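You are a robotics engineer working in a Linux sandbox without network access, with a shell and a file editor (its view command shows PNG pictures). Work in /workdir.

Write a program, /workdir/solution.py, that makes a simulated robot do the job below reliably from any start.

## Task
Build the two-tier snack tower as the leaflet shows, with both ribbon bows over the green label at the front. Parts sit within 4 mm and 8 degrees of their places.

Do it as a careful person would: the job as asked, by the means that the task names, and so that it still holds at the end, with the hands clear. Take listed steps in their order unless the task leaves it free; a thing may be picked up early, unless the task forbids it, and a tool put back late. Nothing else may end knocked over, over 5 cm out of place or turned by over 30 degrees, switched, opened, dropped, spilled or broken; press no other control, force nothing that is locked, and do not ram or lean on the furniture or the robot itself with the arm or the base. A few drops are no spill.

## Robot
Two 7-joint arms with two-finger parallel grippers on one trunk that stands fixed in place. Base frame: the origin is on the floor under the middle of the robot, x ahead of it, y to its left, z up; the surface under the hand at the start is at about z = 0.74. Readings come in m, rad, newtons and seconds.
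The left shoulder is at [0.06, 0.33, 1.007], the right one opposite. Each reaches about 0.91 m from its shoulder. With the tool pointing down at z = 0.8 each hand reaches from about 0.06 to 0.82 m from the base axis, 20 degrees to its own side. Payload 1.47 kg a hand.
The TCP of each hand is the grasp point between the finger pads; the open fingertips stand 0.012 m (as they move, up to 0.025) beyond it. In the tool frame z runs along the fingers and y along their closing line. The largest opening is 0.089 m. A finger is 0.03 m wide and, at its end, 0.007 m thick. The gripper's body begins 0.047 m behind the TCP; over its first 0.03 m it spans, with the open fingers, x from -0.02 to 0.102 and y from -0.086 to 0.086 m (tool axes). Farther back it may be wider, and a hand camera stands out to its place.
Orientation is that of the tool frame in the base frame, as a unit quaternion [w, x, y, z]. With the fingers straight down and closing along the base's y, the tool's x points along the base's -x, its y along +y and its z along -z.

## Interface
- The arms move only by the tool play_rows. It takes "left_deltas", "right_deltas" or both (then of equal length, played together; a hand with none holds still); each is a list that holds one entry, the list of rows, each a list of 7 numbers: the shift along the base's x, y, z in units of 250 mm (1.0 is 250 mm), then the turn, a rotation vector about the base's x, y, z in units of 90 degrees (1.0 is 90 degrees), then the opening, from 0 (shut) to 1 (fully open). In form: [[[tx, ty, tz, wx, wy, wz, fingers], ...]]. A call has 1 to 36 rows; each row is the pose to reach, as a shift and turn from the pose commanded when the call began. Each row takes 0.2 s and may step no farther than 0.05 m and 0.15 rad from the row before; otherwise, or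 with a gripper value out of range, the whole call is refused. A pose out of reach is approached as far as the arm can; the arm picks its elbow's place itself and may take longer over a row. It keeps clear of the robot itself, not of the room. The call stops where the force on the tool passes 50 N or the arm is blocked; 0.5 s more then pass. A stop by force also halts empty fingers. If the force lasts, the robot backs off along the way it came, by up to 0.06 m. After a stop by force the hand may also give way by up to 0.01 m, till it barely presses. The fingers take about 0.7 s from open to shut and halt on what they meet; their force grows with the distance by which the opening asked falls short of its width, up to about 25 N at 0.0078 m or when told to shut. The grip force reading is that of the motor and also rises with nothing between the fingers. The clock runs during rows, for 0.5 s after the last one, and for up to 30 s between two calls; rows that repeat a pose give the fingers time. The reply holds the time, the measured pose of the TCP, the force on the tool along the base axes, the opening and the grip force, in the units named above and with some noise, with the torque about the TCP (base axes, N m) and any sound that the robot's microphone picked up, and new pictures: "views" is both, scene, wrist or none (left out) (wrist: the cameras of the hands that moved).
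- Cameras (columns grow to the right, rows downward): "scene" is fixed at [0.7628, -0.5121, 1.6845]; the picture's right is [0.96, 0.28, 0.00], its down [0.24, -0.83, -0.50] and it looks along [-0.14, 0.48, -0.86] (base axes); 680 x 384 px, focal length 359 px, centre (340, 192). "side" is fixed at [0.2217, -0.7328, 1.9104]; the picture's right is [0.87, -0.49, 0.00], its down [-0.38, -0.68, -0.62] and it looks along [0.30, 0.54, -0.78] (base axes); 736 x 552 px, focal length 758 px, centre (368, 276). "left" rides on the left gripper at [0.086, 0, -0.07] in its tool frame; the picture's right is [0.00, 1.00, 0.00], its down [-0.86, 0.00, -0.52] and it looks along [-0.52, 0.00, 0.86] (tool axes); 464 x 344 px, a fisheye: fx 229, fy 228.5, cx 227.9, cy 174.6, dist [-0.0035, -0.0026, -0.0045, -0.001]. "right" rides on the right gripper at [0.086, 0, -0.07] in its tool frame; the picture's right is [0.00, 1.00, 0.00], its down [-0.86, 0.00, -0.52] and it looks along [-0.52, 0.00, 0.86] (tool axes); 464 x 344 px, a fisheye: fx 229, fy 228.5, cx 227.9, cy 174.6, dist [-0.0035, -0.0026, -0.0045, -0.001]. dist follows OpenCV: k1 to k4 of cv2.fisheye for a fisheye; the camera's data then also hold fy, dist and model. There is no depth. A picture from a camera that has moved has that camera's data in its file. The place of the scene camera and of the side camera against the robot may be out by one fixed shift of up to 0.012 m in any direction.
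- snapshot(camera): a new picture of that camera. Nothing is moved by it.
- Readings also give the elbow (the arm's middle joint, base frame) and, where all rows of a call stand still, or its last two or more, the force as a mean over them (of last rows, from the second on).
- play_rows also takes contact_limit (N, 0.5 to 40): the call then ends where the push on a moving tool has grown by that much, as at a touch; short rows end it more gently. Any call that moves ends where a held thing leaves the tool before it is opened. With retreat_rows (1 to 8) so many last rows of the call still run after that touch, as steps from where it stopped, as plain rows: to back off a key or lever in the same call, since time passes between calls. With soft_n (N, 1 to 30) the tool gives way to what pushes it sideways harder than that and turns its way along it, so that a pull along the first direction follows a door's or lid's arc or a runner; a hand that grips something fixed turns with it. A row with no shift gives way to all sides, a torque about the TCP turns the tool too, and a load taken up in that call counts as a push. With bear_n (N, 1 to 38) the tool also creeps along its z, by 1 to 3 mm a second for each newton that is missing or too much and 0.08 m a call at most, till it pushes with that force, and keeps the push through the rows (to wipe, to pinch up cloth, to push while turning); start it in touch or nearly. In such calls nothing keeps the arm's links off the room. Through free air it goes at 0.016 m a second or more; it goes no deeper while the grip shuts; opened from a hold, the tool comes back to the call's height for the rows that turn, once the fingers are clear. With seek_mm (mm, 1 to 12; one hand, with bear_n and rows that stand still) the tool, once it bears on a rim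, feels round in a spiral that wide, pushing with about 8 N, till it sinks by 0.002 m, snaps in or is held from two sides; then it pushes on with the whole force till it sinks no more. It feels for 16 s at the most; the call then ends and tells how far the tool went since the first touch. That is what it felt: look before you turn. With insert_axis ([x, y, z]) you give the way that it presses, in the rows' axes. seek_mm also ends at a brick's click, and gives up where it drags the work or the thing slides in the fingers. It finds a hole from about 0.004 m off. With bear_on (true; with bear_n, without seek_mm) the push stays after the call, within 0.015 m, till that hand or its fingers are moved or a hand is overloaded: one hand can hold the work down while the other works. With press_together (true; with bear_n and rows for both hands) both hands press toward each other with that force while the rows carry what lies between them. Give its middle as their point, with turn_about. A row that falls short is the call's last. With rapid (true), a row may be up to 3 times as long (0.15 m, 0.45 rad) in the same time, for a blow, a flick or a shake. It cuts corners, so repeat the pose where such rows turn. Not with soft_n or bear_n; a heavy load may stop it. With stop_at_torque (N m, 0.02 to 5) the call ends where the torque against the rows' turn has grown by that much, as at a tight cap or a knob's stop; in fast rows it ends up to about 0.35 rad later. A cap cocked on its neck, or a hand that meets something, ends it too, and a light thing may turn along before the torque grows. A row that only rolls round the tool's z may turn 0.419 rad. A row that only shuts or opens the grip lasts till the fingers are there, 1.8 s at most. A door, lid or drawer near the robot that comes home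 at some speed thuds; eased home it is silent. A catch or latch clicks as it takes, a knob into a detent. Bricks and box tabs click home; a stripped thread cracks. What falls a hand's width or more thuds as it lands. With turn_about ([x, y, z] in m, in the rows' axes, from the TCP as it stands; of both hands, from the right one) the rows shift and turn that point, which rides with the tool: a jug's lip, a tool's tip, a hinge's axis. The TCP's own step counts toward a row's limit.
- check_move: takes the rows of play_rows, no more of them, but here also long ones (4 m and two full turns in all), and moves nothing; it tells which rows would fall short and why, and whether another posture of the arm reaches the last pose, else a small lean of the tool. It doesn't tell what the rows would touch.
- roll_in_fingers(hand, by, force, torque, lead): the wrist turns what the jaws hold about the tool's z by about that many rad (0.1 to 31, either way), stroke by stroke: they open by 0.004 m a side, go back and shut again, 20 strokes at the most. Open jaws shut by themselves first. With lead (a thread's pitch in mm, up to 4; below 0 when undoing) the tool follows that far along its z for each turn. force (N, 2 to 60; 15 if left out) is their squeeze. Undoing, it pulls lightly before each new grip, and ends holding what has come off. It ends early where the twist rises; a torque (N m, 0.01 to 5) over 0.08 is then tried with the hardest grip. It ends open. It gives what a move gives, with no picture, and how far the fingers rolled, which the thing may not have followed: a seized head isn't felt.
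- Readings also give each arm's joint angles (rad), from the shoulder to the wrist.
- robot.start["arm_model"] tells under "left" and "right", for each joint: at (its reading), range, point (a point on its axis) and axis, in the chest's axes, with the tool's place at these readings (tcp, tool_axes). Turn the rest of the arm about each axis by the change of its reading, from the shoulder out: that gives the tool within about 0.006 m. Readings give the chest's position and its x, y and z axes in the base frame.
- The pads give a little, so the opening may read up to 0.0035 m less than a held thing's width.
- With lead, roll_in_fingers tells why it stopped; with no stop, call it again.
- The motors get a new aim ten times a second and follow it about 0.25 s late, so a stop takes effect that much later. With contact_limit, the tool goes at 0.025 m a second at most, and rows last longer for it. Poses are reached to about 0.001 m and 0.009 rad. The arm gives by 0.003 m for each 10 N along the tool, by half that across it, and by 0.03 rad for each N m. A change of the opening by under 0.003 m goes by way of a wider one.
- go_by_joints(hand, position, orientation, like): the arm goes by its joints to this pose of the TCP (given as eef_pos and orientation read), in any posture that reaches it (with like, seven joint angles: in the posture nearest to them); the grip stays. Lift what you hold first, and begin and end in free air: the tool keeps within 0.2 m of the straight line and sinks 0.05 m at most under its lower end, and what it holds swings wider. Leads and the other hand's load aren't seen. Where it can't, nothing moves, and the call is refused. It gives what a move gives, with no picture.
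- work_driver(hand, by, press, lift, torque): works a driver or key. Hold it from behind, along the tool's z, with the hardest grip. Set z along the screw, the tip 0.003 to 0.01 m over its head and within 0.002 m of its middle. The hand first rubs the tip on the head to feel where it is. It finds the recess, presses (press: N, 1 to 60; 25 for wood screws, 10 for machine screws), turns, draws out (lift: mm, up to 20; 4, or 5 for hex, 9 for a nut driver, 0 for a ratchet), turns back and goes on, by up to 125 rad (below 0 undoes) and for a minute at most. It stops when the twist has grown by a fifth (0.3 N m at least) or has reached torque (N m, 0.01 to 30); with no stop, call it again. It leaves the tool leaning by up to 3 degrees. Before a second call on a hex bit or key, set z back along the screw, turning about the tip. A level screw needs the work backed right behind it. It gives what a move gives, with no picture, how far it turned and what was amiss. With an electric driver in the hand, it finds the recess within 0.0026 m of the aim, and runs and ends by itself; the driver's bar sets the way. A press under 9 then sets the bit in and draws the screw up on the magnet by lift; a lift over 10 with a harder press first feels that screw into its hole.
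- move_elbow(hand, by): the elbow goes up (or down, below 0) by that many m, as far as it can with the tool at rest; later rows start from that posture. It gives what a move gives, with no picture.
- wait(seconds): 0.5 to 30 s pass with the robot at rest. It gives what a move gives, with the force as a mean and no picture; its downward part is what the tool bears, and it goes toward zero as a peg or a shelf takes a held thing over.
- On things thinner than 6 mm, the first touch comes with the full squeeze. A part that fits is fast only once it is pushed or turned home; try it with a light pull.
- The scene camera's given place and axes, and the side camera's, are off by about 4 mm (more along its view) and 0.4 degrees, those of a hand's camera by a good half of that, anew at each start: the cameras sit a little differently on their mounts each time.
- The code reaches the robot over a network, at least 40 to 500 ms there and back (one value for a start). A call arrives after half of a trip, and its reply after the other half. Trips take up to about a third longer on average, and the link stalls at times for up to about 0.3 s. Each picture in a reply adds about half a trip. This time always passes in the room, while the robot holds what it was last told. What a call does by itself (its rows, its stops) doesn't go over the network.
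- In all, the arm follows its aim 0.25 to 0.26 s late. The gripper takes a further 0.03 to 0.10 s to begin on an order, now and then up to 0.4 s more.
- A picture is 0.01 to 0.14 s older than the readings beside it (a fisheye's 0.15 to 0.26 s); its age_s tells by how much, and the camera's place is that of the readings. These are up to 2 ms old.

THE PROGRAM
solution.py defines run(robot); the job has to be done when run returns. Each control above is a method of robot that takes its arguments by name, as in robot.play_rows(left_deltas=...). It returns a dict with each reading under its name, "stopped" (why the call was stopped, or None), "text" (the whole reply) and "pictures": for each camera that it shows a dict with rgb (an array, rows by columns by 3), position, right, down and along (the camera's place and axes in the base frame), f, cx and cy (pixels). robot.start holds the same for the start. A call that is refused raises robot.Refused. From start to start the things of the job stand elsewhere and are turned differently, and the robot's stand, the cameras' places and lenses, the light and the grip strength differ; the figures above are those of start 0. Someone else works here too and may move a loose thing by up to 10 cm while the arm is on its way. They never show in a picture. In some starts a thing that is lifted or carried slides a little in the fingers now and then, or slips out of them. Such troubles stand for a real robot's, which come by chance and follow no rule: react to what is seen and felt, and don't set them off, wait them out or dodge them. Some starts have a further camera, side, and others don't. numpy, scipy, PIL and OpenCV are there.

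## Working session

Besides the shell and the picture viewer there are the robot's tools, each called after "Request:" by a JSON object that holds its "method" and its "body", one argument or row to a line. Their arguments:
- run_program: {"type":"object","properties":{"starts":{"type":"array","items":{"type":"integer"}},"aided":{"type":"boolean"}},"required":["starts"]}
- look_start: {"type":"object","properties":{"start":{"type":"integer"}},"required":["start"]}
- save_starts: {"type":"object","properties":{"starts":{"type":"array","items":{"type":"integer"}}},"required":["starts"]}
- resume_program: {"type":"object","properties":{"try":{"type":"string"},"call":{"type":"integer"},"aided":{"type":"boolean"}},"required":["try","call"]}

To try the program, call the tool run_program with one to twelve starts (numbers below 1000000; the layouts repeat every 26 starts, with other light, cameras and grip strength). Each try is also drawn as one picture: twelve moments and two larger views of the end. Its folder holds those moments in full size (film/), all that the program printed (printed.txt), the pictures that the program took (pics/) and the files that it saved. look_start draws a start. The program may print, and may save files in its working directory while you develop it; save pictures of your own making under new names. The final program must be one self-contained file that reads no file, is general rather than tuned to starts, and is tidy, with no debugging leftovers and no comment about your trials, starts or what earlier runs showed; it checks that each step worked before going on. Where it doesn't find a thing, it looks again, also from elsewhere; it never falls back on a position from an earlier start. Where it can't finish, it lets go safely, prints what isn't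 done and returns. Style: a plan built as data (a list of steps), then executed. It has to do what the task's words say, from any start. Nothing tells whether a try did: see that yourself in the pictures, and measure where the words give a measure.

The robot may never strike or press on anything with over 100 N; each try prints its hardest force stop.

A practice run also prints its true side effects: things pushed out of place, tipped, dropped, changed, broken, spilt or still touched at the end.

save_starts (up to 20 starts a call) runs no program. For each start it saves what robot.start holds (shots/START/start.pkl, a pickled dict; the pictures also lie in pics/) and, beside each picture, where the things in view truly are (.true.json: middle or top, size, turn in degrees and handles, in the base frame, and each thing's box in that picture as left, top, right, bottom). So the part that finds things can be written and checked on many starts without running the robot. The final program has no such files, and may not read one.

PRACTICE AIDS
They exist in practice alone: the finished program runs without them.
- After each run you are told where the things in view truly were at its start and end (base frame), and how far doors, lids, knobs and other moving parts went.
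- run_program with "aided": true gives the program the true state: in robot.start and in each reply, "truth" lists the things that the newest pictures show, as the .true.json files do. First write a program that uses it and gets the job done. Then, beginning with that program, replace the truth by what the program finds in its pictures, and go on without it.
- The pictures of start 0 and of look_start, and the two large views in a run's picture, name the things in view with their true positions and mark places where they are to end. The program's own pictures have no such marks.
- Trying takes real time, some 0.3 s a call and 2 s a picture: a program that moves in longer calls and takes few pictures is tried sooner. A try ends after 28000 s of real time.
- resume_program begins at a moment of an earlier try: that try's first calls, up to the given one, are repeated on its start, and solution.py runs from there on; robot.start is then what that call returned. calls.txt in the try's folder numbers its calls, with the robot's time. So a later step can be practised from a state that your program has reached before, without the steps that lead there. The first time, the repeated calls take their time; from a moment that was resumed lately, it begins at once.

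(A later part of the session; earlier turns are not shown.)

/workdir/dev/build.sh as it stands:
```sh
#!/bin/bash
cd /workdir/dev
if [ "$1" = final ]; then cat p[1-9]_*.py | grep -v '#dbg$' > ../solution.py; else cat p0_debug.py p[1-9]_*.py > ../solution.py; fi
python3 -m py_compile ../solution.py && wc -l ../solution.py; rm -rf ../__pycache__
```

```bash
cd /workdir; for s in 41 46 26; do echo == $s; sed -n '/DROP/,$p' runs/031_start$s/notes.txt | grep -v "follow\|Not done\|STEP" | cut -c1-125 | head -42; done
```

```text
== 41
[266] DROP upper tier 0.025 [0.5242 0.1526 0.9568]
[268] short left [ 0.0208 -0.0179  0.0035] the held thing left the tool [0.7 0.4 0.3]
[268] Trouble, set the upper tier on the column: the upper tier slipped out of the fingers.
[275] gone toffee bar [0.464 0.224 0.784] 211 800 0.187 107
[275] gone toffee bar [0.464 0.224 0.784] 211 800 0.187 107
[275] search upper tier resting [0.3864 0.158  0.7785] -0.559 2.86 0.87
[275] search toffee bar resting [0.4179 0.2738 0.748 ] -9.98e-13 2.87 0.84
[275] flip toffee bar [0.4179 0.2738 0.748 ] -12
[275] fetch left upper tier [0.3864 0.158  0.7785] slant 34 0.032 0.008 0.142
[279] track upper tier [-0.5  -0.11  0.  ] 0.187 0.873 79
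[283] gripped -0.0002 [1.03 0.27 0.36] 0.198 [-0.1 -0.8  1.1]
[287] DROP upper tier 0.09 [0.4236 0.1269 0.9814]
[288] SOUND heard: thud
[289] short left [-0.08 -0.01  0.04] the held thing left the tool [-0.1 -0.5 -0.8]
[289] Trouble, set the upper tier on the column: the upper tier slipped out of the fingers.
[302] missing ['upper tier']
[325] search upper tier resting [ 0.3166 -0.0181  0.7785] -0.559 2.7 0.72
[325] fetch right upper tier [ 0.3166 -0.0181  0.7785] slant 34 0.032 0.008 0.00176
[329] track upper tier [0.04 0.1  0.  ] 0.0689 0.898 59
[333] gripped -0.0001 [-0.    0.43  0.46] 0.154 [-0.7  0.1  1.6]
[338] track card column [ 0.66 -2.48 -0.04] 0.855 0.725 40
[338] measure upper tier [ 1.57  0.58 -0.4 ] 0.271 0.981 52
[338] set down [ 0.364  -0.0358  0.8065] [-0.144   0.8164 -0.5592] 44.3
[342] measure upper tier [-1.69 -0.55 -0.43] 0.71 1 52
[344] short right [0.0002 0.0008 0.0178] stopped in row 8 (right hand): the force on the tool changed by as much as was asked
[344] down at [0.0037 0.4017 0.8948]
[348] track upper tier [-0.84 -0.18  0.  ] 0.645 0.318 85
[348] fetch left upper tier [0.3568 0.005  0.7785] slant 62 0.026 0.01 3.1
[354] gone upper tier [0.3568 0.005  0.7785] 2750 1607 0.287 80
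[354] Trouble, set the upper tier on the column: the upper tier is not where it was.
[363] fetch left upper tier [0.3568 0.005  0.7785] slant 62 0.026 0.01 3.1
[367] gone upper tier [0.3568 0.005  0.7785] 2674 1596 0.329 82
[367] track upper tier [-1.34 -0.13 -0.06] 1.27 0.318 85
[367] Trouble, set the upper tier on the column: the upper tier looks different from close by.
[376] search upper tier resting [0.3386 0.0051 0.7785] -0.559 3.09 0.84
[376] fetch left upper tier [0.3386 0.0051 0.7785] slant 62 0.026 0.01 1.83
[380] track upper tier [-0.38 -0.28  0.  ] 0.204 0.89 91
[384] gripped -0.0004 [ 0.53 -0.74  0.18] 0.325 [-0.6  0.  -0.2]
[390] track card column [ 0.    0.05 -0.  ] 0.0298 0.176 17
[390] Trouble, set the upper tier on the column: the card column is not where it was.
[402] track card column [-0.63  0.95 -0.  ] 0.421 0.667 18
[402] measure upper tier [-0.3063  0.1714 -0.5314] 0.21 1 17
== 46
[289] DROP upper tier 0 [ 0.5171 -0.0989  0.9531]
[291] short right [-0.0004 -0.0003 -0.0002] the held thing left the tool [-0.1  0.4 -0.2]
[291] Trouble, set the upper tier on the column: the upper tier slipped out of the fingers.
[298] gone toffee bar [ 0.4095 -0.1048  0.748 ] 912 619 0.365 104
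[298] gone toffee bar [ 0.4095 -0.1048  0.748 ] 912 619 0.365 104
[298] search upper tier resting [ 0.3806 -0.1318  0.79  ] 1 2.2 0.35
[298] search toffee bar resting [ 0.4376 -0.1193  0.7794] 0.898 2.11 0.44
[298] fetch right toffee bar [ 0.4376 -0.1193  0.7794] slant 26 0.032 0.007 0.674
[301] gone upper tier [ 0.3806 -0.1318  0.79  ] 3104 1865 0.271 140
[301] gone toffee bar [ 0.4376 -0.1193  0.7794] 680 705 0.424 33
[301] Trouble, set the upper tier on the column: the upper tier is not where it was.
[309] gone toffee bar [ 0.4376 -0.1193  0.7794] 498 1132 0.208 144
[309] gone toffee bar [ 0.4376 -0.1193  0.7794] 498 1132 0.208 144
[315] missing ['toffee bar']
[337] missing ['toffee bar']
[359] search toffee bar resting [ 0.4019 -0.1098  0.748 ] 2.22e-16 2.19 0.53
[359] fetch left upper tier [ 0.3806 -0.1318  0.79  ] slant 0 0.026 0.01 1.55e-07
[362] track upper tier [1.13 1.24 0.  ] 2.31 0.236 195
[362] Trouble, set the upper tier on the column: the upper tier looks different from close by.
[370] gone toffee bar [ 0.4019 -0.1098  0.748 ] 945 1891 0.221 222
[370] gone toffee bar [ 0.4019 -0.1098  0.748 ] 945 1891 0.221 222
[370] search upper tier resting [ 0.3913 -0.1485  0.784 ] -0.705 3.21 0.91
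[376] search toffee bar resting [ 0.432  -0.125   0.7628] -0.0736 1.92 0.5
[376] fetch right upper tier [ 0.3913 -0.1485  0.784 ] slant 46 0.032 0.008 0.0971
[379] gone toffee bar [ 0.432  -0.125   0.7628] 690 993 0.255 55
[379] Trouble, set the upper tier on the column: the toffee bar is not where it was.
[387] gone toffee bar [ 0.432  -0.125   0.7628] 48 231 0.438 32
[387] gone toffee bar [ 0.432  -0.125   0.7628] 48 231 0.438 32
[393] search toffee bar leaning [ 0.417  -0.1087  0.7625] -0.0843 1.96 0.67
[393] fetch right upper tier [ 0.3913 -0.1485  0.784 ] slant 46 0.032 0.008 0.0971
[396] track upper tier [-0.55  0.48 -0.08] 0.127 0.906 128
[400] gripped -0.0002 [-0.16  0.13 -0.17] 0.199 [-0.5  0.4  0.6]
[404] DROP upper tier 0.09 [ 0.4367 -0.1632  0.937 ]
[405] SOUND heard: thud
[406] short right [-0.07 -0.05  0.01] the held thing left the tool [0.3 0.8 0.3]
[406] Trouble, set the upper tier on the column: the upper tier slipped out of the fingers.
[413] search upper tier resting [ 0.3582 -0.036   0.7931] 0.998 3.07 1
[413] fetch left upper tier [ 0.3582 -0.036   0.7931] slant 3.44 0.026 0.01 0.000528
[416] gone toffee bar [ 0.417  -0.1087  0.7625] 1318 536 0.292 48
[416] Trouble, set the upper tier on the column: the toffee bar is not where it was.
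[424] fetch left upper tier [ 0.3582 -0.036   0.7931] slant 3.44 0.026 0.01 0.000528
[427] gone toffee bar [ 0.417  -0.1087  0.7625] 1277 586 0.292 48
== 26
[323] DROP upper tier 0.01 [ 0.5042 -0.0442  0.9522]
[325] short right [ 0.0116 -0.0044 -0.0005] the held thing left the tool [ 0.3  0.  -1.3]
[325] Trouble, set the upper tier on the column: the upper tier slipped out of the fingers.
[333] search upper tier resting [ 0.3271 -0.0069  0.7774] -0.569 3.14 0.95
[333] fetch right upper tier [ 0.3271 -0.0069  0.7774] slant 63 0.026 0.01 2.2
[337] track upper tier [ 1.01 -0.74 -0.2 ] 0.346 0.913 92
[341] gripped -0.0002 [ 0.411  -0.2249 -0.6157] 0.197 [0.5 0.  0.5]
[346] DROP upper tier 0.025 [ 0.4852 -0.0229  0.9862]
[348] short right [-0.0238  0.0076  0.0119] the held thing left the tool [ 0.2 -0.4  0.6]
[348] Trouble, set the upper tier on the column: the upper tier slipped out of the fingers.
[355] gone toffee bar [0.334  0.0759 0.775 ] 64 330 0.233 60
[355] gone toffee bar [0.334  0.0759 0.775 ] 64 330 0.233 60
[355] search upper tier resting [0.238  0.054  0.7785] -0.559 2.34 0.44
[355] search toffee bar resting [0.3061 0.0352 0.756 ] 2.22e-16 2.05 0.48
[355] fetch left upper tier [0.238  0.054  0.7785] slant 34 0.032 0.008 0.0819
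[358] gone upper tier [0.238  0.054  0.7785] 2821 2810 0.241 58
[358] Trouble, set the upper tier on the column: the upper tier is not where it was.
[364] gone upper tier [0.238  0.054  0.7785] 4863 4365 0.221 456
[364] gone upper tier [0.238  0.054  0.7785] 4863 4365 0.221 456
[364] search upper tier resting [0.313  0.0474 0.7785] -0.559 2.94 0.78
[364] fetch left upper tier [0.313  0.0474 0.7785] slant 34 0.032 0.008 0.00244
[367] gone toffee bar [0.3061 0.0352 0.756 ] 60 611 0.367 30
[367] Trouble, set the upper tier on the column: the toffee bar is not where it was.
[375] fetch left upper tier [0.313  0.0474 0.7785] slant 34 0.032 0.008 0.00244
[378] gone toffee bar [0.3061 0.0352 0.756 ] 60 637 0.364 33
[378] track upper tier [-0.26  0.51  0.  ] 0.112 0.934 61
[380] gone toffee bar [0.3061 0.0352 0.756 ] 79 1223 0.216 37
[382] gripped -0.0001 [-0.17 -0.69  0.26] 0.0531 [-0.5 -0.3  0.5]
[387] gone toffee bar [0.3061 0.0352 0.756 ] 0 543 0.131 61
[387] track card column [-0.07 -0.38 -0.12] 0.133 0.85 40
[387] measure upper tier [-0.84 -0.61  7.38] 0.907 1 52
[387] set down [0.3577 0.1935 0.8065] [ 0.6351  0.5329 -0.5592] 44.4
[390] measure upper tier [-0.6287 -0.504   1.1404] 1.68 0.981 52
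[392] short left [-0.0002 -0.0003  0.0142] stopped in row 9 (left hand): the force on the tool changed by as much as was aske
[392] down at [ 0.06 -0.83 -1.62]
[396] gone toffee bar [0.3061 0.0352 0.756 ] 0 949 0.238 42
[396] track upper tier [3.95 0.47 0.  ] 7 0.365 63
[396] fetch left upper tier [0.3894 0.2201 0.7785] slant 62 0.026 0.01 1.99
[400] gone toffee bar [0.3061 0.0352 0.756 ] 0 893 0.242 66
[400] Trouble, set the upper tier on the column: the toffee bar is not where it was.
[408] gone toffee bar [0.3061 0.0352 0.756 ] 0 2319 0.213 178
[408] gone toffee bar [0.3061 0.0352 0.756 ] 0 2319 0.213 178
```

```bash
cd /workdir/dev; ./build.sh; grep -n "^SABOTAGE\|EDGE\[" ../solution.py; mkdir -p old/v0645 && cp p*.py old/v0645/
```

```text
2427 ../solution.py
2:SABOTAGE=[]
```

Request:
{"method": "run_program", "body": {
  "starts": [138,139,140,141,142,143,144,145,146,147,148,149]
}}

```text
start 138: the program ran to its end; ended at 856 s after 511 calls; force stops 0; side effects: none; picture: runs/032_start138/film.png
truly, at the start (base frame, m): tower base middle [0.645, -0.01, 0.765], turned -90.0 degrees; pandan wafer pack middle [0.613, 0.22, 0.795], turned 23.0 degrees; chocolate wafer pack middle [0.593, 0.376, 0.795], turned -173.0 degrees; pandan wafer pack middle [0.761, 0.293, 0.795], turned 84.0 degrees; chocolate wafer pack middle [0.6, 0.157, 0.795], turned 1.0 degrees; pandan wafer pack middle [0.761, 0.135, 0.795], turned 90.0 degrees; chocolate wafer pack middle [0.44, 0.216, 0.786], turned -27.0 degrees; pandan wafer pack middle [0.892, 0.296, 0.751], turned 86.0 degrees; chocolate wafer pack middle [0.736, 0.497, 0.751], turned 0.0 degrees; toffee bar middle [0.549, 0.138, 0.784], turned -105.0 degrees; toffee bar middle [0.458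, 0.088, 0.748], turned -86.0 degrees; toffee bar middle [0.784, 0.04, 0.784], turned 28.0 degrees; toffee bar middle [0.548, 0.238, 0.784], turned -116.0 degrees; card column middle [0.471, -0.106, 0.787], turned -151.0 degrees; upper tier middle [0.74, -0.2, 0.799], turned -90.0 degrees; large ribbon hoop middle [0.631, -0.34, 0.762], turned -90.0 degrees
truly, at the end (base frame, m): tower base middle [0.644, -0.011, 0.765], turned -89.0 degrees; pandan wafer pack middle [0.645, -0.077, 0.809], turned -180.0 degrees; chocolate wafer pack middle [0.691, 0.036, 0.809], turned 135.0 degrees; pandan wafer pack middle [0.71, -0.01, 0.809], turned 91.0 degrees; chocolate wafer pack middle [0.691, -0.057, 0.809], turned 46.0 degrees; pandan wafer pack middle [0.643, 0.055, 0.809], turned 0.0 degrees; chocolate wafer pack middle [0.598, -0.059, 0.809], turned -44.0 degrees; pandan wafer pack middle [0.577, -0.012, 0.809], turned 91.0 degrees; chocolate wafer pack middle [0.596, 0.035, 0.809], turned 45.0 degrees; toffee bar middle [0.68, -0.01, 0.9], turned 90.0 degrees; toffee bar middle [0.608, -0.011, 0.9], turned 90.0 degrees; toffee bar middle [0.644, 0.025, 0.9], turned 0.0 degrees; toffee bar middle [0.644, -0.046, 0.9], turned 0.0 degrees; card column middle [0.644, -0.01, 0.81], turned 1.0 degrees; upper tier middle [0.644, -0.011, 0.897], turned 0.0 degrees; large ribbon hoop middle [0.633, -0.009, 0.794], turned -90.0 degrees
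The tower is built.

start 139: the program ran to its end; ended at 909 s after 492 calls; force stops 0; side effects: none; picture: runs/032_start139/film.png
truly, at the start (base frame, m): tower base middle [0.595, 0.04, 0.765], turned -90.0 degrees; pandan wafer pack middle [0.538, 0.26, 0.795], turned -139.0 degrees; chocolate wafer pack middle [0.877, 0.307, 0.786], turned -143.0 degrees; pandan wafer pack middle [0.702, 0.413, 0.795], turned -29.0 degrees; chocolate wafer pack middle [0.649, 0.343, 0.795], turned -107.0 degrees; pandan wafer pack middle [0.467, 0.276, 0.795], turned -96.0 degrees; chocolate wafer pack middle [0.8, 0.457, 0.786], turned 83.0 degrees; pandan wafer pack middle [0.397, -0.071, 0.751], turned 92.0 degrees; chocolate wafer pack middle [0.724, 0.278, 0.795], turned -73.0 degrees; toffee bar middle [0.646, 0.26, 0.784], turned -129.0 degrees; toffee bar middle [0.618, 0.446, 0.784], turned -10.0 degrees; toffee bar middle [0.697, 0.503, 0.775], turned 14.0 degrees; toffee bar middle [0.747, 0.194, 0.784], turned 173.0 degrees; card column middle [0.385, 0.213, 0.76], turned 75.0 degrees; upper tier middle [0.69, -0.15, 0.799], turned -90.0 degrees; large ribbon hoop middle [0.581, -0.29, 0.762], turned -90.0 degrees
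truly, at the end (base frame, m): tower base middle [0.595, 0.04, 0.765], turned -90.0 degrees; pandan wafer pack middle [0.66, 0.041, 0.809], turned 90.0 degrees; chocolate wafer pack middle [0.547, 0.087, 0.809], turned -135.0 degrees; pandan wafer pack middle [0.594, -0.025, 0.809], turned -180.0 degrees; chocolate wafer pack middle [0.642, 0.087, 0.809], turned 135.0 degrees; pandan wafer pack middle [0.594, 0.107, 0.809], turned 0.0 degrees; chocolate wafer pack middle [0.548, -0.007, 0.809], turned 135.0 degrees; pandan wafer pack middle [0.529, 0.04, 0.809], turned 90.0 degrees; chocolate wafer pack middle [0.641, -0.007, 0.809], turned 45.0 degrees; toffee bar middle [0.559, 0.039, 0.9], turned -90.0 degrees; toffee bar middle [0.595, 0.075, 0.9], turned -1.0 degrees; toffee bar middle [0.596, 0.003, 0.9], turned 180.0 degrees; toffee bar middle [0.632, 0.039, 0.9], turned -90.0 degrees; card column middle [0.596, 0.04, 0.81], turned -180.0 degrees; upper tier middle [0.596, 0.039, 0.897], turned 180.0 degrees; large ribbon hoop middle [0.586, 0.042, 0.794], turned -90.0 degrees
The tower is built.

start 140: the program ran to its end; ended at 958 s after 500 calls; force stops 0; side effects: none; picture: runs/032_start140/film.png
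truly, at the start (base frame, m): tower base middle [0.595, -0.06, 0.765], turned -90.0 degrees; pandan wafer pack middle [0.595, 0.133, 0.795], turned -123.0 degrees; chocolate wafer pack middle [0.811, 0.233, 0.786], turned 71.0 degrees; pandan wafer pack middle [0.749, 0.239, 0.795], turned 57.0 degrees; chocolate wafer pack middle [0.834, 0.345, 0.786], turned 34.0 degrees; pandan wafer pack middle [0.749, -0.083, 0.795], turned -20.0 degrees; chocolate wafer pack middle [0.531, 0.151, 0.795], turned 98.0 degrees; pandan wafer pack middle [0.383, -0.072, 0.759], turned 11.0 degrees; chocolate wafer pack middle [0.392, 0.268, 0.751], turned 83.0 degrees; toffee bar middle [0.59, 0.448, 0.775], turned -141.0 degrees; toffee bar middle [0.519, 0.239, 0.784], turned -120.0 degrees; toffee bar middle [0.516, 0.1, 0.784], turned -41.0 degrees; toffee bar middle [0.7, 0.246, 0.784], turned -122.0 degrees; card column middle [0.577, -0.263, 0.796], turned 10.0 degrees; upper tier middle [0.69, -0.25, 0.799], turned -90.0 degrees; large ribbon hoop middle [0.581, -0.39, 0.762], turned -90.0 degrees
truly, at the end (base frame, m): tower base middle [0.595, -0.06, 0.765], turned -90.0 degrees; pandan wafer pack middle [0.661, -0.06, 0.809], turned 90.0 degrees; chocolate wafer pack middle [0.549, -0.107, 0.809], turned 135.0 degrees; pandan wafer pack middle [0.596, 0.006, 0.809], turned -180.0 degrees; chocolate wafer pack middle [0.641, -0.013, 0.809], turned -45.0 degrees; pandan wafer pack middle [0.596, -0.126, 0.809], turned 180.0 degrees; chocolate wafer pack middle [0.642, -0.107, 0.809], turned -135.0 degrees; pandan wafer pack middle [0.53, -0.059, 0.809], turned 90.0 degrees; chocolate wafer pack middle [0.548, -0.012, 0.809], turned -135.0 degrees; toffee bar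 middle [0.595, -0.022, 0.9], turned 180.0 degrees; toffee bar middle [0.595, -0.095, 0.9], turned 0.0 degrees; toffee bar middle [0.631, -0.059, 0.9], turned -90.0 degrees; toffee bar middle [0.559, -0.059, 0.9], turned 90.0 degrees; card column middle [0.595, -0.059, 0.81], turned -90.0 degrees; upper tier middle [0.595, -0.059, 0.897], turned -90.0 degrees; large ribbon hoop middle [0.586, -0.059, 0.794], turned -90.0 degrees
The tower is built.

start 141: the program ran to its end; ended at 822 s after 495 calls; force stops 0; side effects: none; picture: runs/032_start141/film.png
truly, at the start (base frame, m): tower base middle [0.643, 0.041, 0.765], turned 179.0 degrees; pandan wafer pack middle [0.547, 0.536, 0.759], turned -106.0 degrees; chocolate wafer pack middle [0.489, 0.431, 0.795], turned 123.0 degrees; pandan wafer pack middle [0.76, 0.452, 0.795], turned 0.0 degrees; chocolate wafer pack middle [0.687, 0.542, 0.786], turned -95.0 degrees; pandan wafer pack middle [0.478, 0.181, 0.795], turned 143.0 degrees; chocolate wafer pack middle [0.633, 0.276, 0.795], turned -3.0 degrees; pandan wafer pack middle [0.67, 0.199, 0.795], turned 86.0 degrees; chocolate wafer pack middle [0.901, 0.321, 0.786], turned 149.0 degrees; toffee bar middle [0.595, 0.349, 0.784], turned 79.0 degrees; toffee bar middle [0.512, 0.296, 0.784], turned -91.0 degrees; toffee bar middle [0.651, 0.326, 0.784], turned 149.0 degrees; toffee bar middle [0.724, 0.231, 0.784], turned -163.0 degrees; card column middle [0.488, -0.153, 0.796], turned -13.0 degrees; upper tier middle [0.69, -0.15, 0.799], turned -90.0 degrees; large ribbon hoop middle [0.58, -0.29, 0.762], turned -90.0 degrees
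truly, at the end (base frame, m): tower base middle [0.574, 0.036, 0.765], turned -90.0 degrees; pandan wafer pack middle [0.508, 0.036, 0.809], turned -90.0 degrees; chocolate wafer pack middle [0.526, -0.01, 0.809], turned 135.0 degrees; pandan wafer pack middle [0.574, 0.102, 0.809], turned 0.0 degrees; chocolate wafer pack middle [0.62, -0.01, 0.809], turned -135.0 degrees; pandan wafer pack middle [0.64, 0.037, 0.809], turned -91.0 degrees; chocolate wafer pack middle [0.621, 0.083, 0.809], turned -45.0 degrees; pandan wafer pack middle [0.573, -0.029, 0.809], turned 180.0 degrees; chocolate wafer pack middle [0.527, 0.084, 0.809], turned 45.0 degrees; toffee bar middle [0.573, 0.001, 0.9], turned -1.0 degrees; toffee bar middle [0.537, 0.037, 0.9], turned -91.0 degrees; toffee bar middle [0.574, 0.072, 0.9], turned 0.0 degrees; toffee bar middle [0.609, 0.037, 0.9], turned 89.0 degrees; card column middle [0.573, 0.037, 0.81], turned 0.0 degrees; upper tier middle [0.573, 0.037, 0.897], turned -91.0 degrees; large ribbon hoop middle [0.566, 0.037, 0.794], turned -91.0 degrees
Trouble, turn the base's label to the front: the base is not where it was.
The tower is built.

start 142: the program ran to its end; ended at 685 s after 406 calls; force stops 0; side effects: none; picture: runs/032_start142/film.png
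truly, at the start (base frame, m): tower base middle [0.636, 0.036, 0.765], turned 178.0 degrees; pandan wafer pack middle [0.597, 0.215, 0.795], turned -137.0 degrees; chocolate wafer pack middle [0.5, 0.424, 0.795], turned -43.0 degrees; pandan wafer pack middle [0.836, 0.288, 0.786], turned 22.0 degrees; chocolate wafer pack middle [0.68, 0.209, 0.795], turned -97.0 degrees; pandan wafer pack middle [0.679, 0.554, 0.786], turned 122.0 degrees; chocolate wafer pack middle [0.738, 0.508, 0.786], turned -67.0 degrees; pandan wafer pack middle [0.596, 0.368, 0.795], turned 98.0 degrees; chocolate wafer pack middle [0.746, 0.209, 0.795], turned 83.0 degrees; toffee bar middle [0.454, 0.273, 0.784], turned -166.0 degrees; toffee bar middle [0.611, 0.503, 0.775], turned -83.0 degrees; toffee bar middle [0.469, 0.339, 0.784], turned -45.0 degrees; toffee bar middle [0.645, 0.453, 0.784], turned -84.0 degrees; card column middle [0.477, 0.017, 0.796], turned 56.0 degrees; upper tier middle [0.685, -0.154, 0.799], turned -90.0 degrees; large ribbon hoop middle [0.575, -0.294, 0.762], turned -90.0 degrees
truly, at the end (base frame, m): tower base middle [0.636, 0.035, 0.765], turned -90.0 degrees; pandan wafer pack middle [0.637, -0.031, 0.809], turned 179.0 degrees; chocolate wafer pack middle [0.684, -0.012, 0.809], turned -135.0 degrees; pandan wafer pack middle [0.57, 0.034, 0.809], turned 90.0 degrees; chocolate wafer pack middle [0.683, 0.081, 0.809], turned -45.0 degrees; pandan wafer pack middle [0.637, 0.101, 0.809], turned 0.0 degrees; chocolate wafer pack middle [0.589, 0.082, 0.809], turned 45.0 degrees; pandan wafer pack middle [0.703, 0.035, 0.809], turned 90.0 degrees; chocolate wafer pack middle [0.588, -0.012, 0.809], turned -45.0 degrees; toffee bar middle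 [0.673, 0.034, 0.9], turned 89.0 degrees; toffee bar middle [0.599, 0.035, 0.9], turned -90.0 degrees; toffee bar middle [0.636, -0.003, 0.9], turned 0.0 degrees; toffee bar middle [0.636, 0.071, 0.9], turned -1.0 degrees; card column middle [0.636, 0.034, 0.81], turned 89.0 degrees; upper tier middle [0.636, 0.034, 0.897], turned 90.0 degrees; large ribbon hoop middle [0.627, 0.035, 0.794], turned -90.0 degrees
The tower is built.

start 143: the program ran to its end; ended at 1063 s after 576 calls; force stops 0; side effects: none; picture: runs/032_start143/film.png
truly, at the start (base frame, m): tower base middle [0.595, -0.01, 0.765], turned -90.0 degrees; pandan wafer pack middle [0.845, 0.414, 0.759], turned 19.0 degrees; chocolate wafer pack middle [0.747, 0.47, 0.786], turned 50.0 degrees; pandan wafer pack middle [0.752, 0.08, 0.795], turned -73.0 degrees; chocolate wafer pack middle [0.466, 0.211, 0.795], turned -24.0 degrees; pandan wafer pack middle [0.391, 0.286, 0.751], turned -97.0 degrees; chocolate wafer pack middle [0.707, 0.3, 0.795], turned -4.0 degrees; pandan wafer pack middle [0.616, 0.482, 0.751], turned 179.0 degrees; chocolate wafer pack middle [0.505, 0.145, 0.795], turned -136.0 degrees; toffee bar middle [0.723, 0.211, 0.784], turned -152.0 degrees; toffee bar middle [0.521, 0.366, 0.784], turned -66.0 degrees; toffee bar middle [0.611, 0.181, 0.784], turned 81.0 degrees; toffee bar middle [0.404, 0.027, 0.756], turned -168.0 degrees; card column middle [0.511, -0.205, 0.796], turned -54.0 degrees; upper tier middle [0.69, -0.2, 0.799], turned -90.0 degrees; large ribbon hoop middle [0.581, -0.34, 0.762], turned -90.0 degrees
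truly, at the end (base frame, m): tower base middle [0.595, -0.01, 0.765], turned -90.0 degrees; pandan wafer pack middle [0.528, -0.011, 0.809], turned -90.0 degrees; chocolate wafer pack middle [0.548, 0.037, 0.809], turned -135.0 degrees; pandan wafer pack middle [0.662, -0.009, 0.809], turned -90.0 degrees; chocolate wafer pack middle [0.642, -0.056, 0.809], turned -135.0 degrees; pandan wafer pack middle [0.595, 0.056, 0.809], turned 180.0 degrees; chocolate wafer pack middle [0.549, -0.057, 0.809], turned -45.0 degrees; pandan wafer pack middle [0.596, -0.076, 0.809], turned 0.0 degrees; chocolate wafer pack middle [0.643, 0.037, 0.809], turned 135.0 degrees; toffee bar middle [0.596, -0.045, 0.9], turned 0.0 degrees; toffee bar middle [0.595, 0.026, 0.9], turned -180.0 degrees; toffee bar middle [0.631, -0.009, 0.9], turned -89.0 degrees; toffee bar middle [0.558, -0.01, 0.9], turned -90.0 degrees; card column middle [0.595, -0.009, 0.81], turned 90.0 degrees; upper tier middle [0.595, -0.009, 0.897], turned -90.0 degrees; large ribbon hoop middle [0.585, -0.009, 0.794], turned -89.0 degrees
The tower is built.

start 144: the program ran to its end; ended at 770 s after 465 calls; force stops 0; side effects: none; picture: runs/032_start144/film.png
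truly, at the start (base frame, m): tower base middle [0.595, 0.04, 0.765], turned -90.0 degrees; pandan wafer pack middle [0.66, 0.193, 0.795], turned 70.0 degrees; chocolate wafer pack middle [0.686, 0.512, 0.786], turned -93.0 degrees; pandan wafer pack middle [0.524, 0.354, 0.795], turned 128.0 degrees; chocolate wafer pack middle [0.519, 0.522, 0.786], turned 55.0 degrees; pandan wafer pack middle [0.463, 0.428, 0.795], turned 22.0 degrees; chocolate wafer pack middle [0.701, 0.412, 0.795], turned -66.0 degrees; pandan wafer pack middle [0.375, 0.076, 0.751], turned 100.0 degrees; chocolate wafer pack middle [0.743, 0.042, 0.795], turned 115.0 degrees; toffee bar middle [0.522, 0.44, 0.784], turned -49.0 degrees; toffee bar middle [0.471, 0.261, 0.784], turned 123.0 degrees; toffee bar middle [0.824, 0.388, 0.748], turned 92.0 degrees; toffee bar middle [0.643, 0.339, 0.784], turned 149.0 degrees; card column middle [0.416, 0.005, 0.787], turned -95.0 degrees; upper tier middle [0.69, -0.15, 0.799], turned -90.0 degrees; large ribbon hoop middle [0.58, -0.29, 0.762], turned -90.0 degrees
truly, at the end (base frame, m): tower base middle [0.595, 0.04, 0.765], turned -90.0 degrees; pandan wafer pack middle [0.661, 0.04, 0.809], turned 90.0 degrees; chocolate wafer pack middle [0.549, -0.007, 0.809], turned -45.0 degrees; pandan wafer pack middle [0.595, -0.027, 0.809], turned 0.0 degrees; chocolate wafer pack middle [0.642, 0.086, 0.809], turned -45.0 degrees; pandan wafer pack middle [0.595, 0.105, 0.809], turned 180.0 degrees; chocolate wafer pack middle [0.641, -0.007, 0.809], turned -135.0 degrees; pandan wafer pack middle [0.529, 0.04, 0.809], turned -90.0 degrees; chocolate wafer pack middle [0.548, 0.087, 0.809], turned -135.0 degrees; toffee bar middle [0.595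, 0.076, 0.9], turned -179.0 degrees; toffee bar middle [0.631, 0.04, 0.9], turned 90.0 degrees; toffee bar middle [0.558, 0.039, 0.9], turned 91.0 degrees; toffee bar middle [0.595, 0.004, 0.9], turned -180.0 degrees; card column middle [0.595, 0.039, 0.81], turned 0.0 degrees; upper tier middle [0.595, 0.039, 0.897], turned -179.0 degrees; large ribbon hoop middle [0.584, 0.042, 0.794], turned -90.0 degrees
The tower is built.

start 145: the program ran to its end; ended at 764 s after 445 calls; force stops 0; side effects: none; picture: runs/032_start145/film.png
truly, at the start (base frame, m): tower base middle [0.595, 0.14, 0.765], turned -90.0 degrees; pandan wafer pack middle [0.549, 0.394, 0.795], turned 163.0 degrees; chocolate wafer pack middle [0.737, 0.444, 0.795], turned 83.0 degrees; pandan wafer pack middle [0.505, 0.318, 0.795], turned -97.0 degrees; chocolate wafer pack middle [0.688, 0.292, 0.795], turned 162.0 degrees; pandan wafer pack middle [0.604, 0.655, 0.786], turned -130.0 degrees; chocolate wafer pack middle [0.513, 0.485, 0.795], turned -36.0 degrees; pandan wafer pack middle [0.466, 0.408, 0.795], turned 88.0 degrees; chocolate wafer pack middle [0.709, 0.353, 0.795], turned 52.0 degrees; toffee bar middle [0.463, 0.224, 0.784], turned -97.0 degrees; toffee bar middle [0.46, 0.624, 0.748], turned -169.0 degrees; toffee bar middle [0.822, 0.458, 0.775], turned 123.0 degrees; toffee bar middle [0.642, 0.441, 0.784], turned -106.0 degrees; card column middle [0.385, 0.047, 0.76], turned -113.0 degrees; upper tier middle [0.69, -0.05, 0.799], turned -90.0 degrees; large ribbon hoop middle [0.581, -0.19, 0.762], turned -90.0 degrees
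truly, at the end (base frame, m): tower base middle [0.595, 0.14, 0.765], turned -90.0 degrees; pandan wafer pack middle [0.662, 0.141, 0.809], turned -90.0 degrees; chocolate wafer pack middle [0.549, 0.094, 0.809], turned 134.0 degrees; pandan wafer pack middle [0.596, 0.205, 0.809], turned 180.0 degrees; chocolate wafer pack middle [0.642, 0.187, 0.809], turned 135.0 degrees; pandan wafer pack middle [0.594, 0.074, 0.809], turned 0.0 degrees; chocolate wafer pack middle [0.547, 0.187, 0.809], turned 45.0 degrees; pandan wafer pack middle [0.529, 0.14, 0.809], turned -90.0 degrees; chocolate wafer pack middle [0.642, 0.093, 0.809], turned -135.0 degrees; toffee bar middle [0.594, 0.103, 0.9], turned 180.0 degrees; toffee bar middle [0.558, 0.139, 0.9], turned 90.0 degrees; toffee bar middle [0.594, 0.175, 0.9], turned 0.0 degrees; toffee bar middle [0.63, 0.139, 0.9], turned -90.0 degrees; card column middle [0.595, 0.14, 0.81], turned 90.0 degrees; upper tier middle [0.594, 0.139, 0.897], turned 0.0 degrees; large ribbon hoop middle [0.586, 0.142, 0.794], turned -90.0 degrees
Trouble, put a toffee bar at the left of the upper tier: the toffee bar cannot be gripped as planned.
The tower is built.

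start 146: the program ran to its end; ended at 785 s after 484 calls; force stops 0; side effects: none; picture: runs/032_start146/film.png
truly, at the start (base frame, m): tower base middle [0.595, -0.06, 0.765], turned -90.0 degrees; pandan wafer pack middle [0.747, 0.333, 0.795], turned -140.0 degrees; chocolate wafer pack middle [0.567, 0.35, 0.795], turned -169.0 degrees; pandan wafer pack middle [0.867, 0.166, 0.786], turned -138.0 degrees; chocolate wafer pack middle [0.482, 0.142, 0.795], turned -177.0 degrees; pandan wafer pack middle [0.397, 0.035, 0.751], turned -88.0 degrees; chocolate wafer pack middle [0.595, 0.088, 0.795], turned 128.0 degrees; pandan wafer pack middle [0.681, 0.26, 0.795], turned -33.0 degrees; chocolate wafer pack middle [0.721, 0.147, 0.795], turned -18.0 degrees; toffee bar middle [0.772, 0.256, 0.784], turned 72.0 degrees; toffee bar middle [0.685, 0.408, 0.775], turned 75.0 degrees; toffee bar middle [0.491, 0.188, 0.784], turned 101.0 degrees; toffee bar middle [0.63, 0.423, 0.775], turned -128.0 degrees; card column middle [0.381, -0.187, 0.76], turned 14.0 degrees; upper tier middle [0.69, -0.25, 0.799], turned -90.0 degrees; large ribbon hoop middle [0.581, -0.39, 0.762], turned -90.0 degrees
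truly, at the end (base frame, m): tower base middle [0.595, -0.06, 0.765], turned -90.0 degrees; pandan wafer pack middle [0.596, -0.126, 0.809], turned 180.0 degrees; chocolate wafer pack middle [0.549, -0.107, 0.809], turned 135.0 degrees; pandan wafer pack middle [0.595, 0.006, 0.809], turned 180.0 degrees; chocolate wafer pack middle [0.642, -0.012, 0.809], turned 135.0 degrees; pandan wafer pack middle [0.529, -0.06, 0.809], turned 90.0 degrees; chocolate wafer pack middle [0.642, -0.106, 0.809], turned 45.0 degrees; pandan wafer pack middle [0.661, -0.06, 0.809], turned 90.0 degrees; chocolate wafer pack middle [0.548, -0.012, 0.809], turned 45.0 degrees; toffee bar middle [0.597, -0.096, 0.9], turned 0.0 degrees; toffee bar middle [0.561, -0.06, 0.9], turned -90.0 degrees; toffee bar middle [0.633, -0.061, 0.9], turned -90.0 degrees; toffee bar middle [0.596, -0.024, 0.9], turned -1.0 degrees; card column middle [0.596, -0.06, 0.81], turned 90.0 degrees; upper tier middle [0.596, -0.06, 0.897], turned 90.0 degrees; large ribbon hoop middle [0.587, -0.06, 0.794], turned -90.0 degrees
Trouble, put a brown pack at the back left of the base: the brown pack slipped out of the fingers.
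The tower is built.

start 147: the program ran to its end; ended at 877 s after 472 calls; force stops 0; side effects: none; picture: runs/032_start147/film.png
truly, at the start (base frame, m): tower base middle [0.645, 0.04, 0.765], turned -90.0 degrees; pandan wafer pack middle [0.558, 0.411, 0.795], turned 123.0 degrees; chocolate wafer pack middle [0.649, 0.318, 0.795], turned -69.0 degrees; pandan wafer pack middle [0.447, 0.093, 0.751], turned -94.0 degrees; chocolate wafer pack middle [0.613, 0.41, 0.795], turned 85.0 degrees; pandan wafer pack middle [0.872, 0.344, 0.786], turned -19.0 degrees; chocolate wafer pack middle [0.788, 0.524, 0.786], turned -137.0 degrees; pandan wafer pack middle [0.548, 0.234, 0.795], turned -42.0 degrees; chocolate wafer pack middle [0.702, 0.395, 0.795], turned -176.0 degrees; toffee bar middle [0.74, 0.177, 0.784], turned 147.0 degrees; toffee bar middle [0.644, 0.506, 0.775], turned 145.0 degrees; toffee bar middle [0.773, 0.233, 0.784], turned 42.0 degrees; toffee bar middle [0.701, 0.519, 0.775], turned 132.0 degrees; card column middle [0.542, -0.117, 0.796], turned 171.0 degrees; upper tier middle [0.74, -0.15, 0.799], turned -90.0 degrees; large ribbon hoop middle [0.631, -0.29, 0.762], turned -90.0 degrees
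truly, at the end (base frame, m): tower base middle [0.646, 0.04, 0.765], turned -90.0 degrees; pandan wafer pack middle [0.647, -0.027, 0.809], turned -180.0 degrees; chocolate wafer pack middle [0.694, -0.006, 0.809], turned 45.0 degrees; pandan wafer pack middle [0.58, 0.04, 0.809], turned -90.0 degrees; chocolate wafer pack middle [0.599, -0.008, 0.809], turned 135.0 degrees; pandan wafer pack middle [0.646, 0.105, 0.809], turned 0.0 degrees; chocolate wafer pack middle [0.6, 0.087, 0.809], turned -135.0 degrees; pandan wafer pack middle [0.713, 0.041, 0.809], turned 90.0 degrees; chocolate wafer pack middle [0.692, 0.086, 0.809], turned 135.0 degrees; toffee bar middle [0.646, 0.078, 0.9], turned -180.0 degrees; toffee bar middle [0.647, 0.005, 0.9], turned -180.0 degrees; toffee bar middle [0.61, 0.041, 0.9], turned 90.0 degrees; toffee bar middle [0.683, 0.042, 0.9], turned 90.0 degrees; card column middle [0.646, 0.041, 0.81], turned 90.0 degrees; upper tier middle [0.646, 0.041, 0.897], turned -90.0 degrees; large ribbon hoop middle [0.637, 0.041, 0.794], turned -90.0 degrees
The tower is built.

start 148: the program ran to its end; ended at 923 s after 491 calls; force stops 0; side effects: none; picture: runs/032_start148/film.png
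truly, at the start (base frame, m): tower base middle [0.595, -0.06, 0.765], turned -90.0 degrees; pandan wafer pack middle [0.797, 0.2, 0.786], turned 69.0 degrees; chocolate wafer pack middle [0.721, 0.431, 0.786], turned -70.0 degrees; pandan wafer pack middle [0.88, 0.22, 0.786], turned -157.0 degrees; chocolate wafer pack middle [0.757, -0.023, 0.795], turned 84.0 degrees; pandan wafer pack middle [0.737, -0.129, 0.795], turned -124.0 degrees; chocolate wafer pack middle [0.549, 0.446, 0.759], turned -176.0 degrees; pandan wafer pack middle [0.65, 0.336, 0.795], turned 162.0 degrees; chocolate wafer pack middle [0.496, 0.407, 0.786], turned -81.0 degrees; toffee bar middle [0.66, 0.281, 0.784], turned 123.0 degrees; toffee bar middle [0.523, 0.228, 0.784], turned 35.0 degrees; toffee bar middle [0.743, 0.248, 0.784], turned 109.0 degrees; toffee bar middle [0.494, 0.087, 0.784], turned 131.0 degrees; card column middle [0.504, -0.223, 0.796], turned -89.0 degrees; upper tier middle [0.69, -0.25, 0.799], turned -90.0 degrees; large ribbon hoop middle [0.581, -0.39, 0.762], turned -90.0 degrees
truly, at the end (base frame, m): tower base middle [0.595, -0.06, 0.765], turned -90.0 degrees; pandan wafer pack middle [0.595, -0.126, 0.809], turned 0.0 degrees; chocolate wafer pack middle [0.641, -0.014, 0.809], turned 135.0 degrees; pandan wafer pack middle [0.529, -0.06, 0.809], turned 90.0 degrees; chocolate wafer pack middle [0.642, -0.106, 0.809], turned 45.0 degrees; pandan wafer pack middle [0.661, -0.06, 0.809], turned 90.0 degrees; chocolate wafer pack middle [0.549, -0.014, 0.809], turned 45.0 degrees; pandan wafer pack middle [0.595, 0.006, 0.809], turned 180.0 degrees; chocolate wafer pack middle [0.549, -0.107, 0.809], turned 135.0 degrees; toffee bar middle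 [0.597, -0.023, 0.9], turned 179.0 degrees; toffee bar middle [0.596, -0.096, 0.9], turned -1.0 degrees; toffee bar middle [0.561, -0.059, 0.9], turned -91.0 degrees; toffee bar middle [0.631, -0.061, 0.9], turned 89.0 degrees; upper tier middle [0.596, -0.06, 0.897], turned -1.0 degrees; large ribbon hoop middle [0.586, -0.058, 0.794], turned -91.0 degrees; small ribbon hoop middle [0.587, -0.059, 0.892], turned -92.0 degrees
Trouble, put a brown pack at the back left of the base: the brown pack slipped out of the fingers.
The tower is built.

start 149: the program ran to its end; ended at 1127 s after 706 calls; force stops 0; side effects: none; picture: runs/032_start149/film.png
truly, at the start (base frame, m): tower base middle [0.491, -0.186, 0.765], turned 5.0 degrees; pandan wafer pack middle [0.594, 0.067, 0.795], turned -76.0 degrees; chocolate wafer pack middle [0.645, -0.01, 0.795], turned -69.0 degrees; pandan wafer pack middle [0.848, 0.262, 0.751], turned 96.0 degrees; chocolate wafer pack middle [0.568, 0.284, 0.795], turned 72.0 degrees; pandan wafer pack middle [0.712, 0.181, 0.795], turned -81.0 degrees; chocolate wafer pack middle [0.518, 0.369, 0.786], turned 153.0 degrees; pandan wafer pack middle [0.655, 0.213, 0.795], turned 180.0 degrees; chocolate wafer pack middle [0.484, 0.277, 0.795], turned -21.0 degrees; toffee bar middle [0.712, 0.4, 0.775], turned 41.0 degrees; toffee bar middle [0.516, 0.125, 0.784], turned -74.0 degrees; toffee bar middle [0.403, 0.21, 0.748], turned -93.0 degrees; toffee bar middle [0.903, 0.197, 0.775], turned 107.0 degrees; card column middle [0.739, -0.133, 0.796], turned 161.0 degrees; upper tier middle [0.687, -0.262, 0.799], turned -90.0 degrees; large ribbon hoop middle [0.579, -0.403, 0.762], turned -90.0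 degrees
truly, at the end (base frame, m): tower base middle [0.523, -0.155, 0.765], turned -90.0 degrees; chocolate wafer pack middle [0.569, -0.202, 0.809], turned -135.0 degrees; pandan wafer pack middle [0.458, -0.155, 0.809], turned -90.0 degrees; chocolate wafer pack middle [0.476, -0.202, 0.809], turned 135.0 degrees; pandan wafer pack middle [0.522, -0.222, 0.809], turned 180.0 degrees; chocolate wafer pack middle [0.571, -0.108, 0.809], turned 135.0 degrees; pandan wafer pack middle [0.523, -0.089, 0.809], turned 180.0 degrees; chocolate wafer pack middle [0.477, -0.108, 0.809], turned 45.0 degrees; toffee bar middle [0.524, -0.193, 0.9], turned 180.0 degrees; toffee bar middle [0.56, -0.156, 0.9], turned -90.0 degrees; toffee bar middle [0.524, -0.121, 0.9], turned 180.0 degrees; toffee bar middle [0.491, -0.158, 0.914], turned 126.0 degrees; card column middle [0.524, -0.156, 0.81], turned 180.0 degrees; upper tier middle [0.524, -0.156, 0.897], turned -90.0 degrees; large ribbon hoop middle [0.514, -0.155, 0.794], turned -90.0 degrees; small ribbon hoop middle [0.515, -0.156, 0.892], turned -90.0 degrees
Trouble, put a toffee bar at the front of the upper tier: the toffee bar is not where it was.
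Trouble, lower the small hoop round the bars: the small hoop is not where it was.
Trouble, lower the small hoop round the bars: the small hoop is not where it was.
The tower is built.
```

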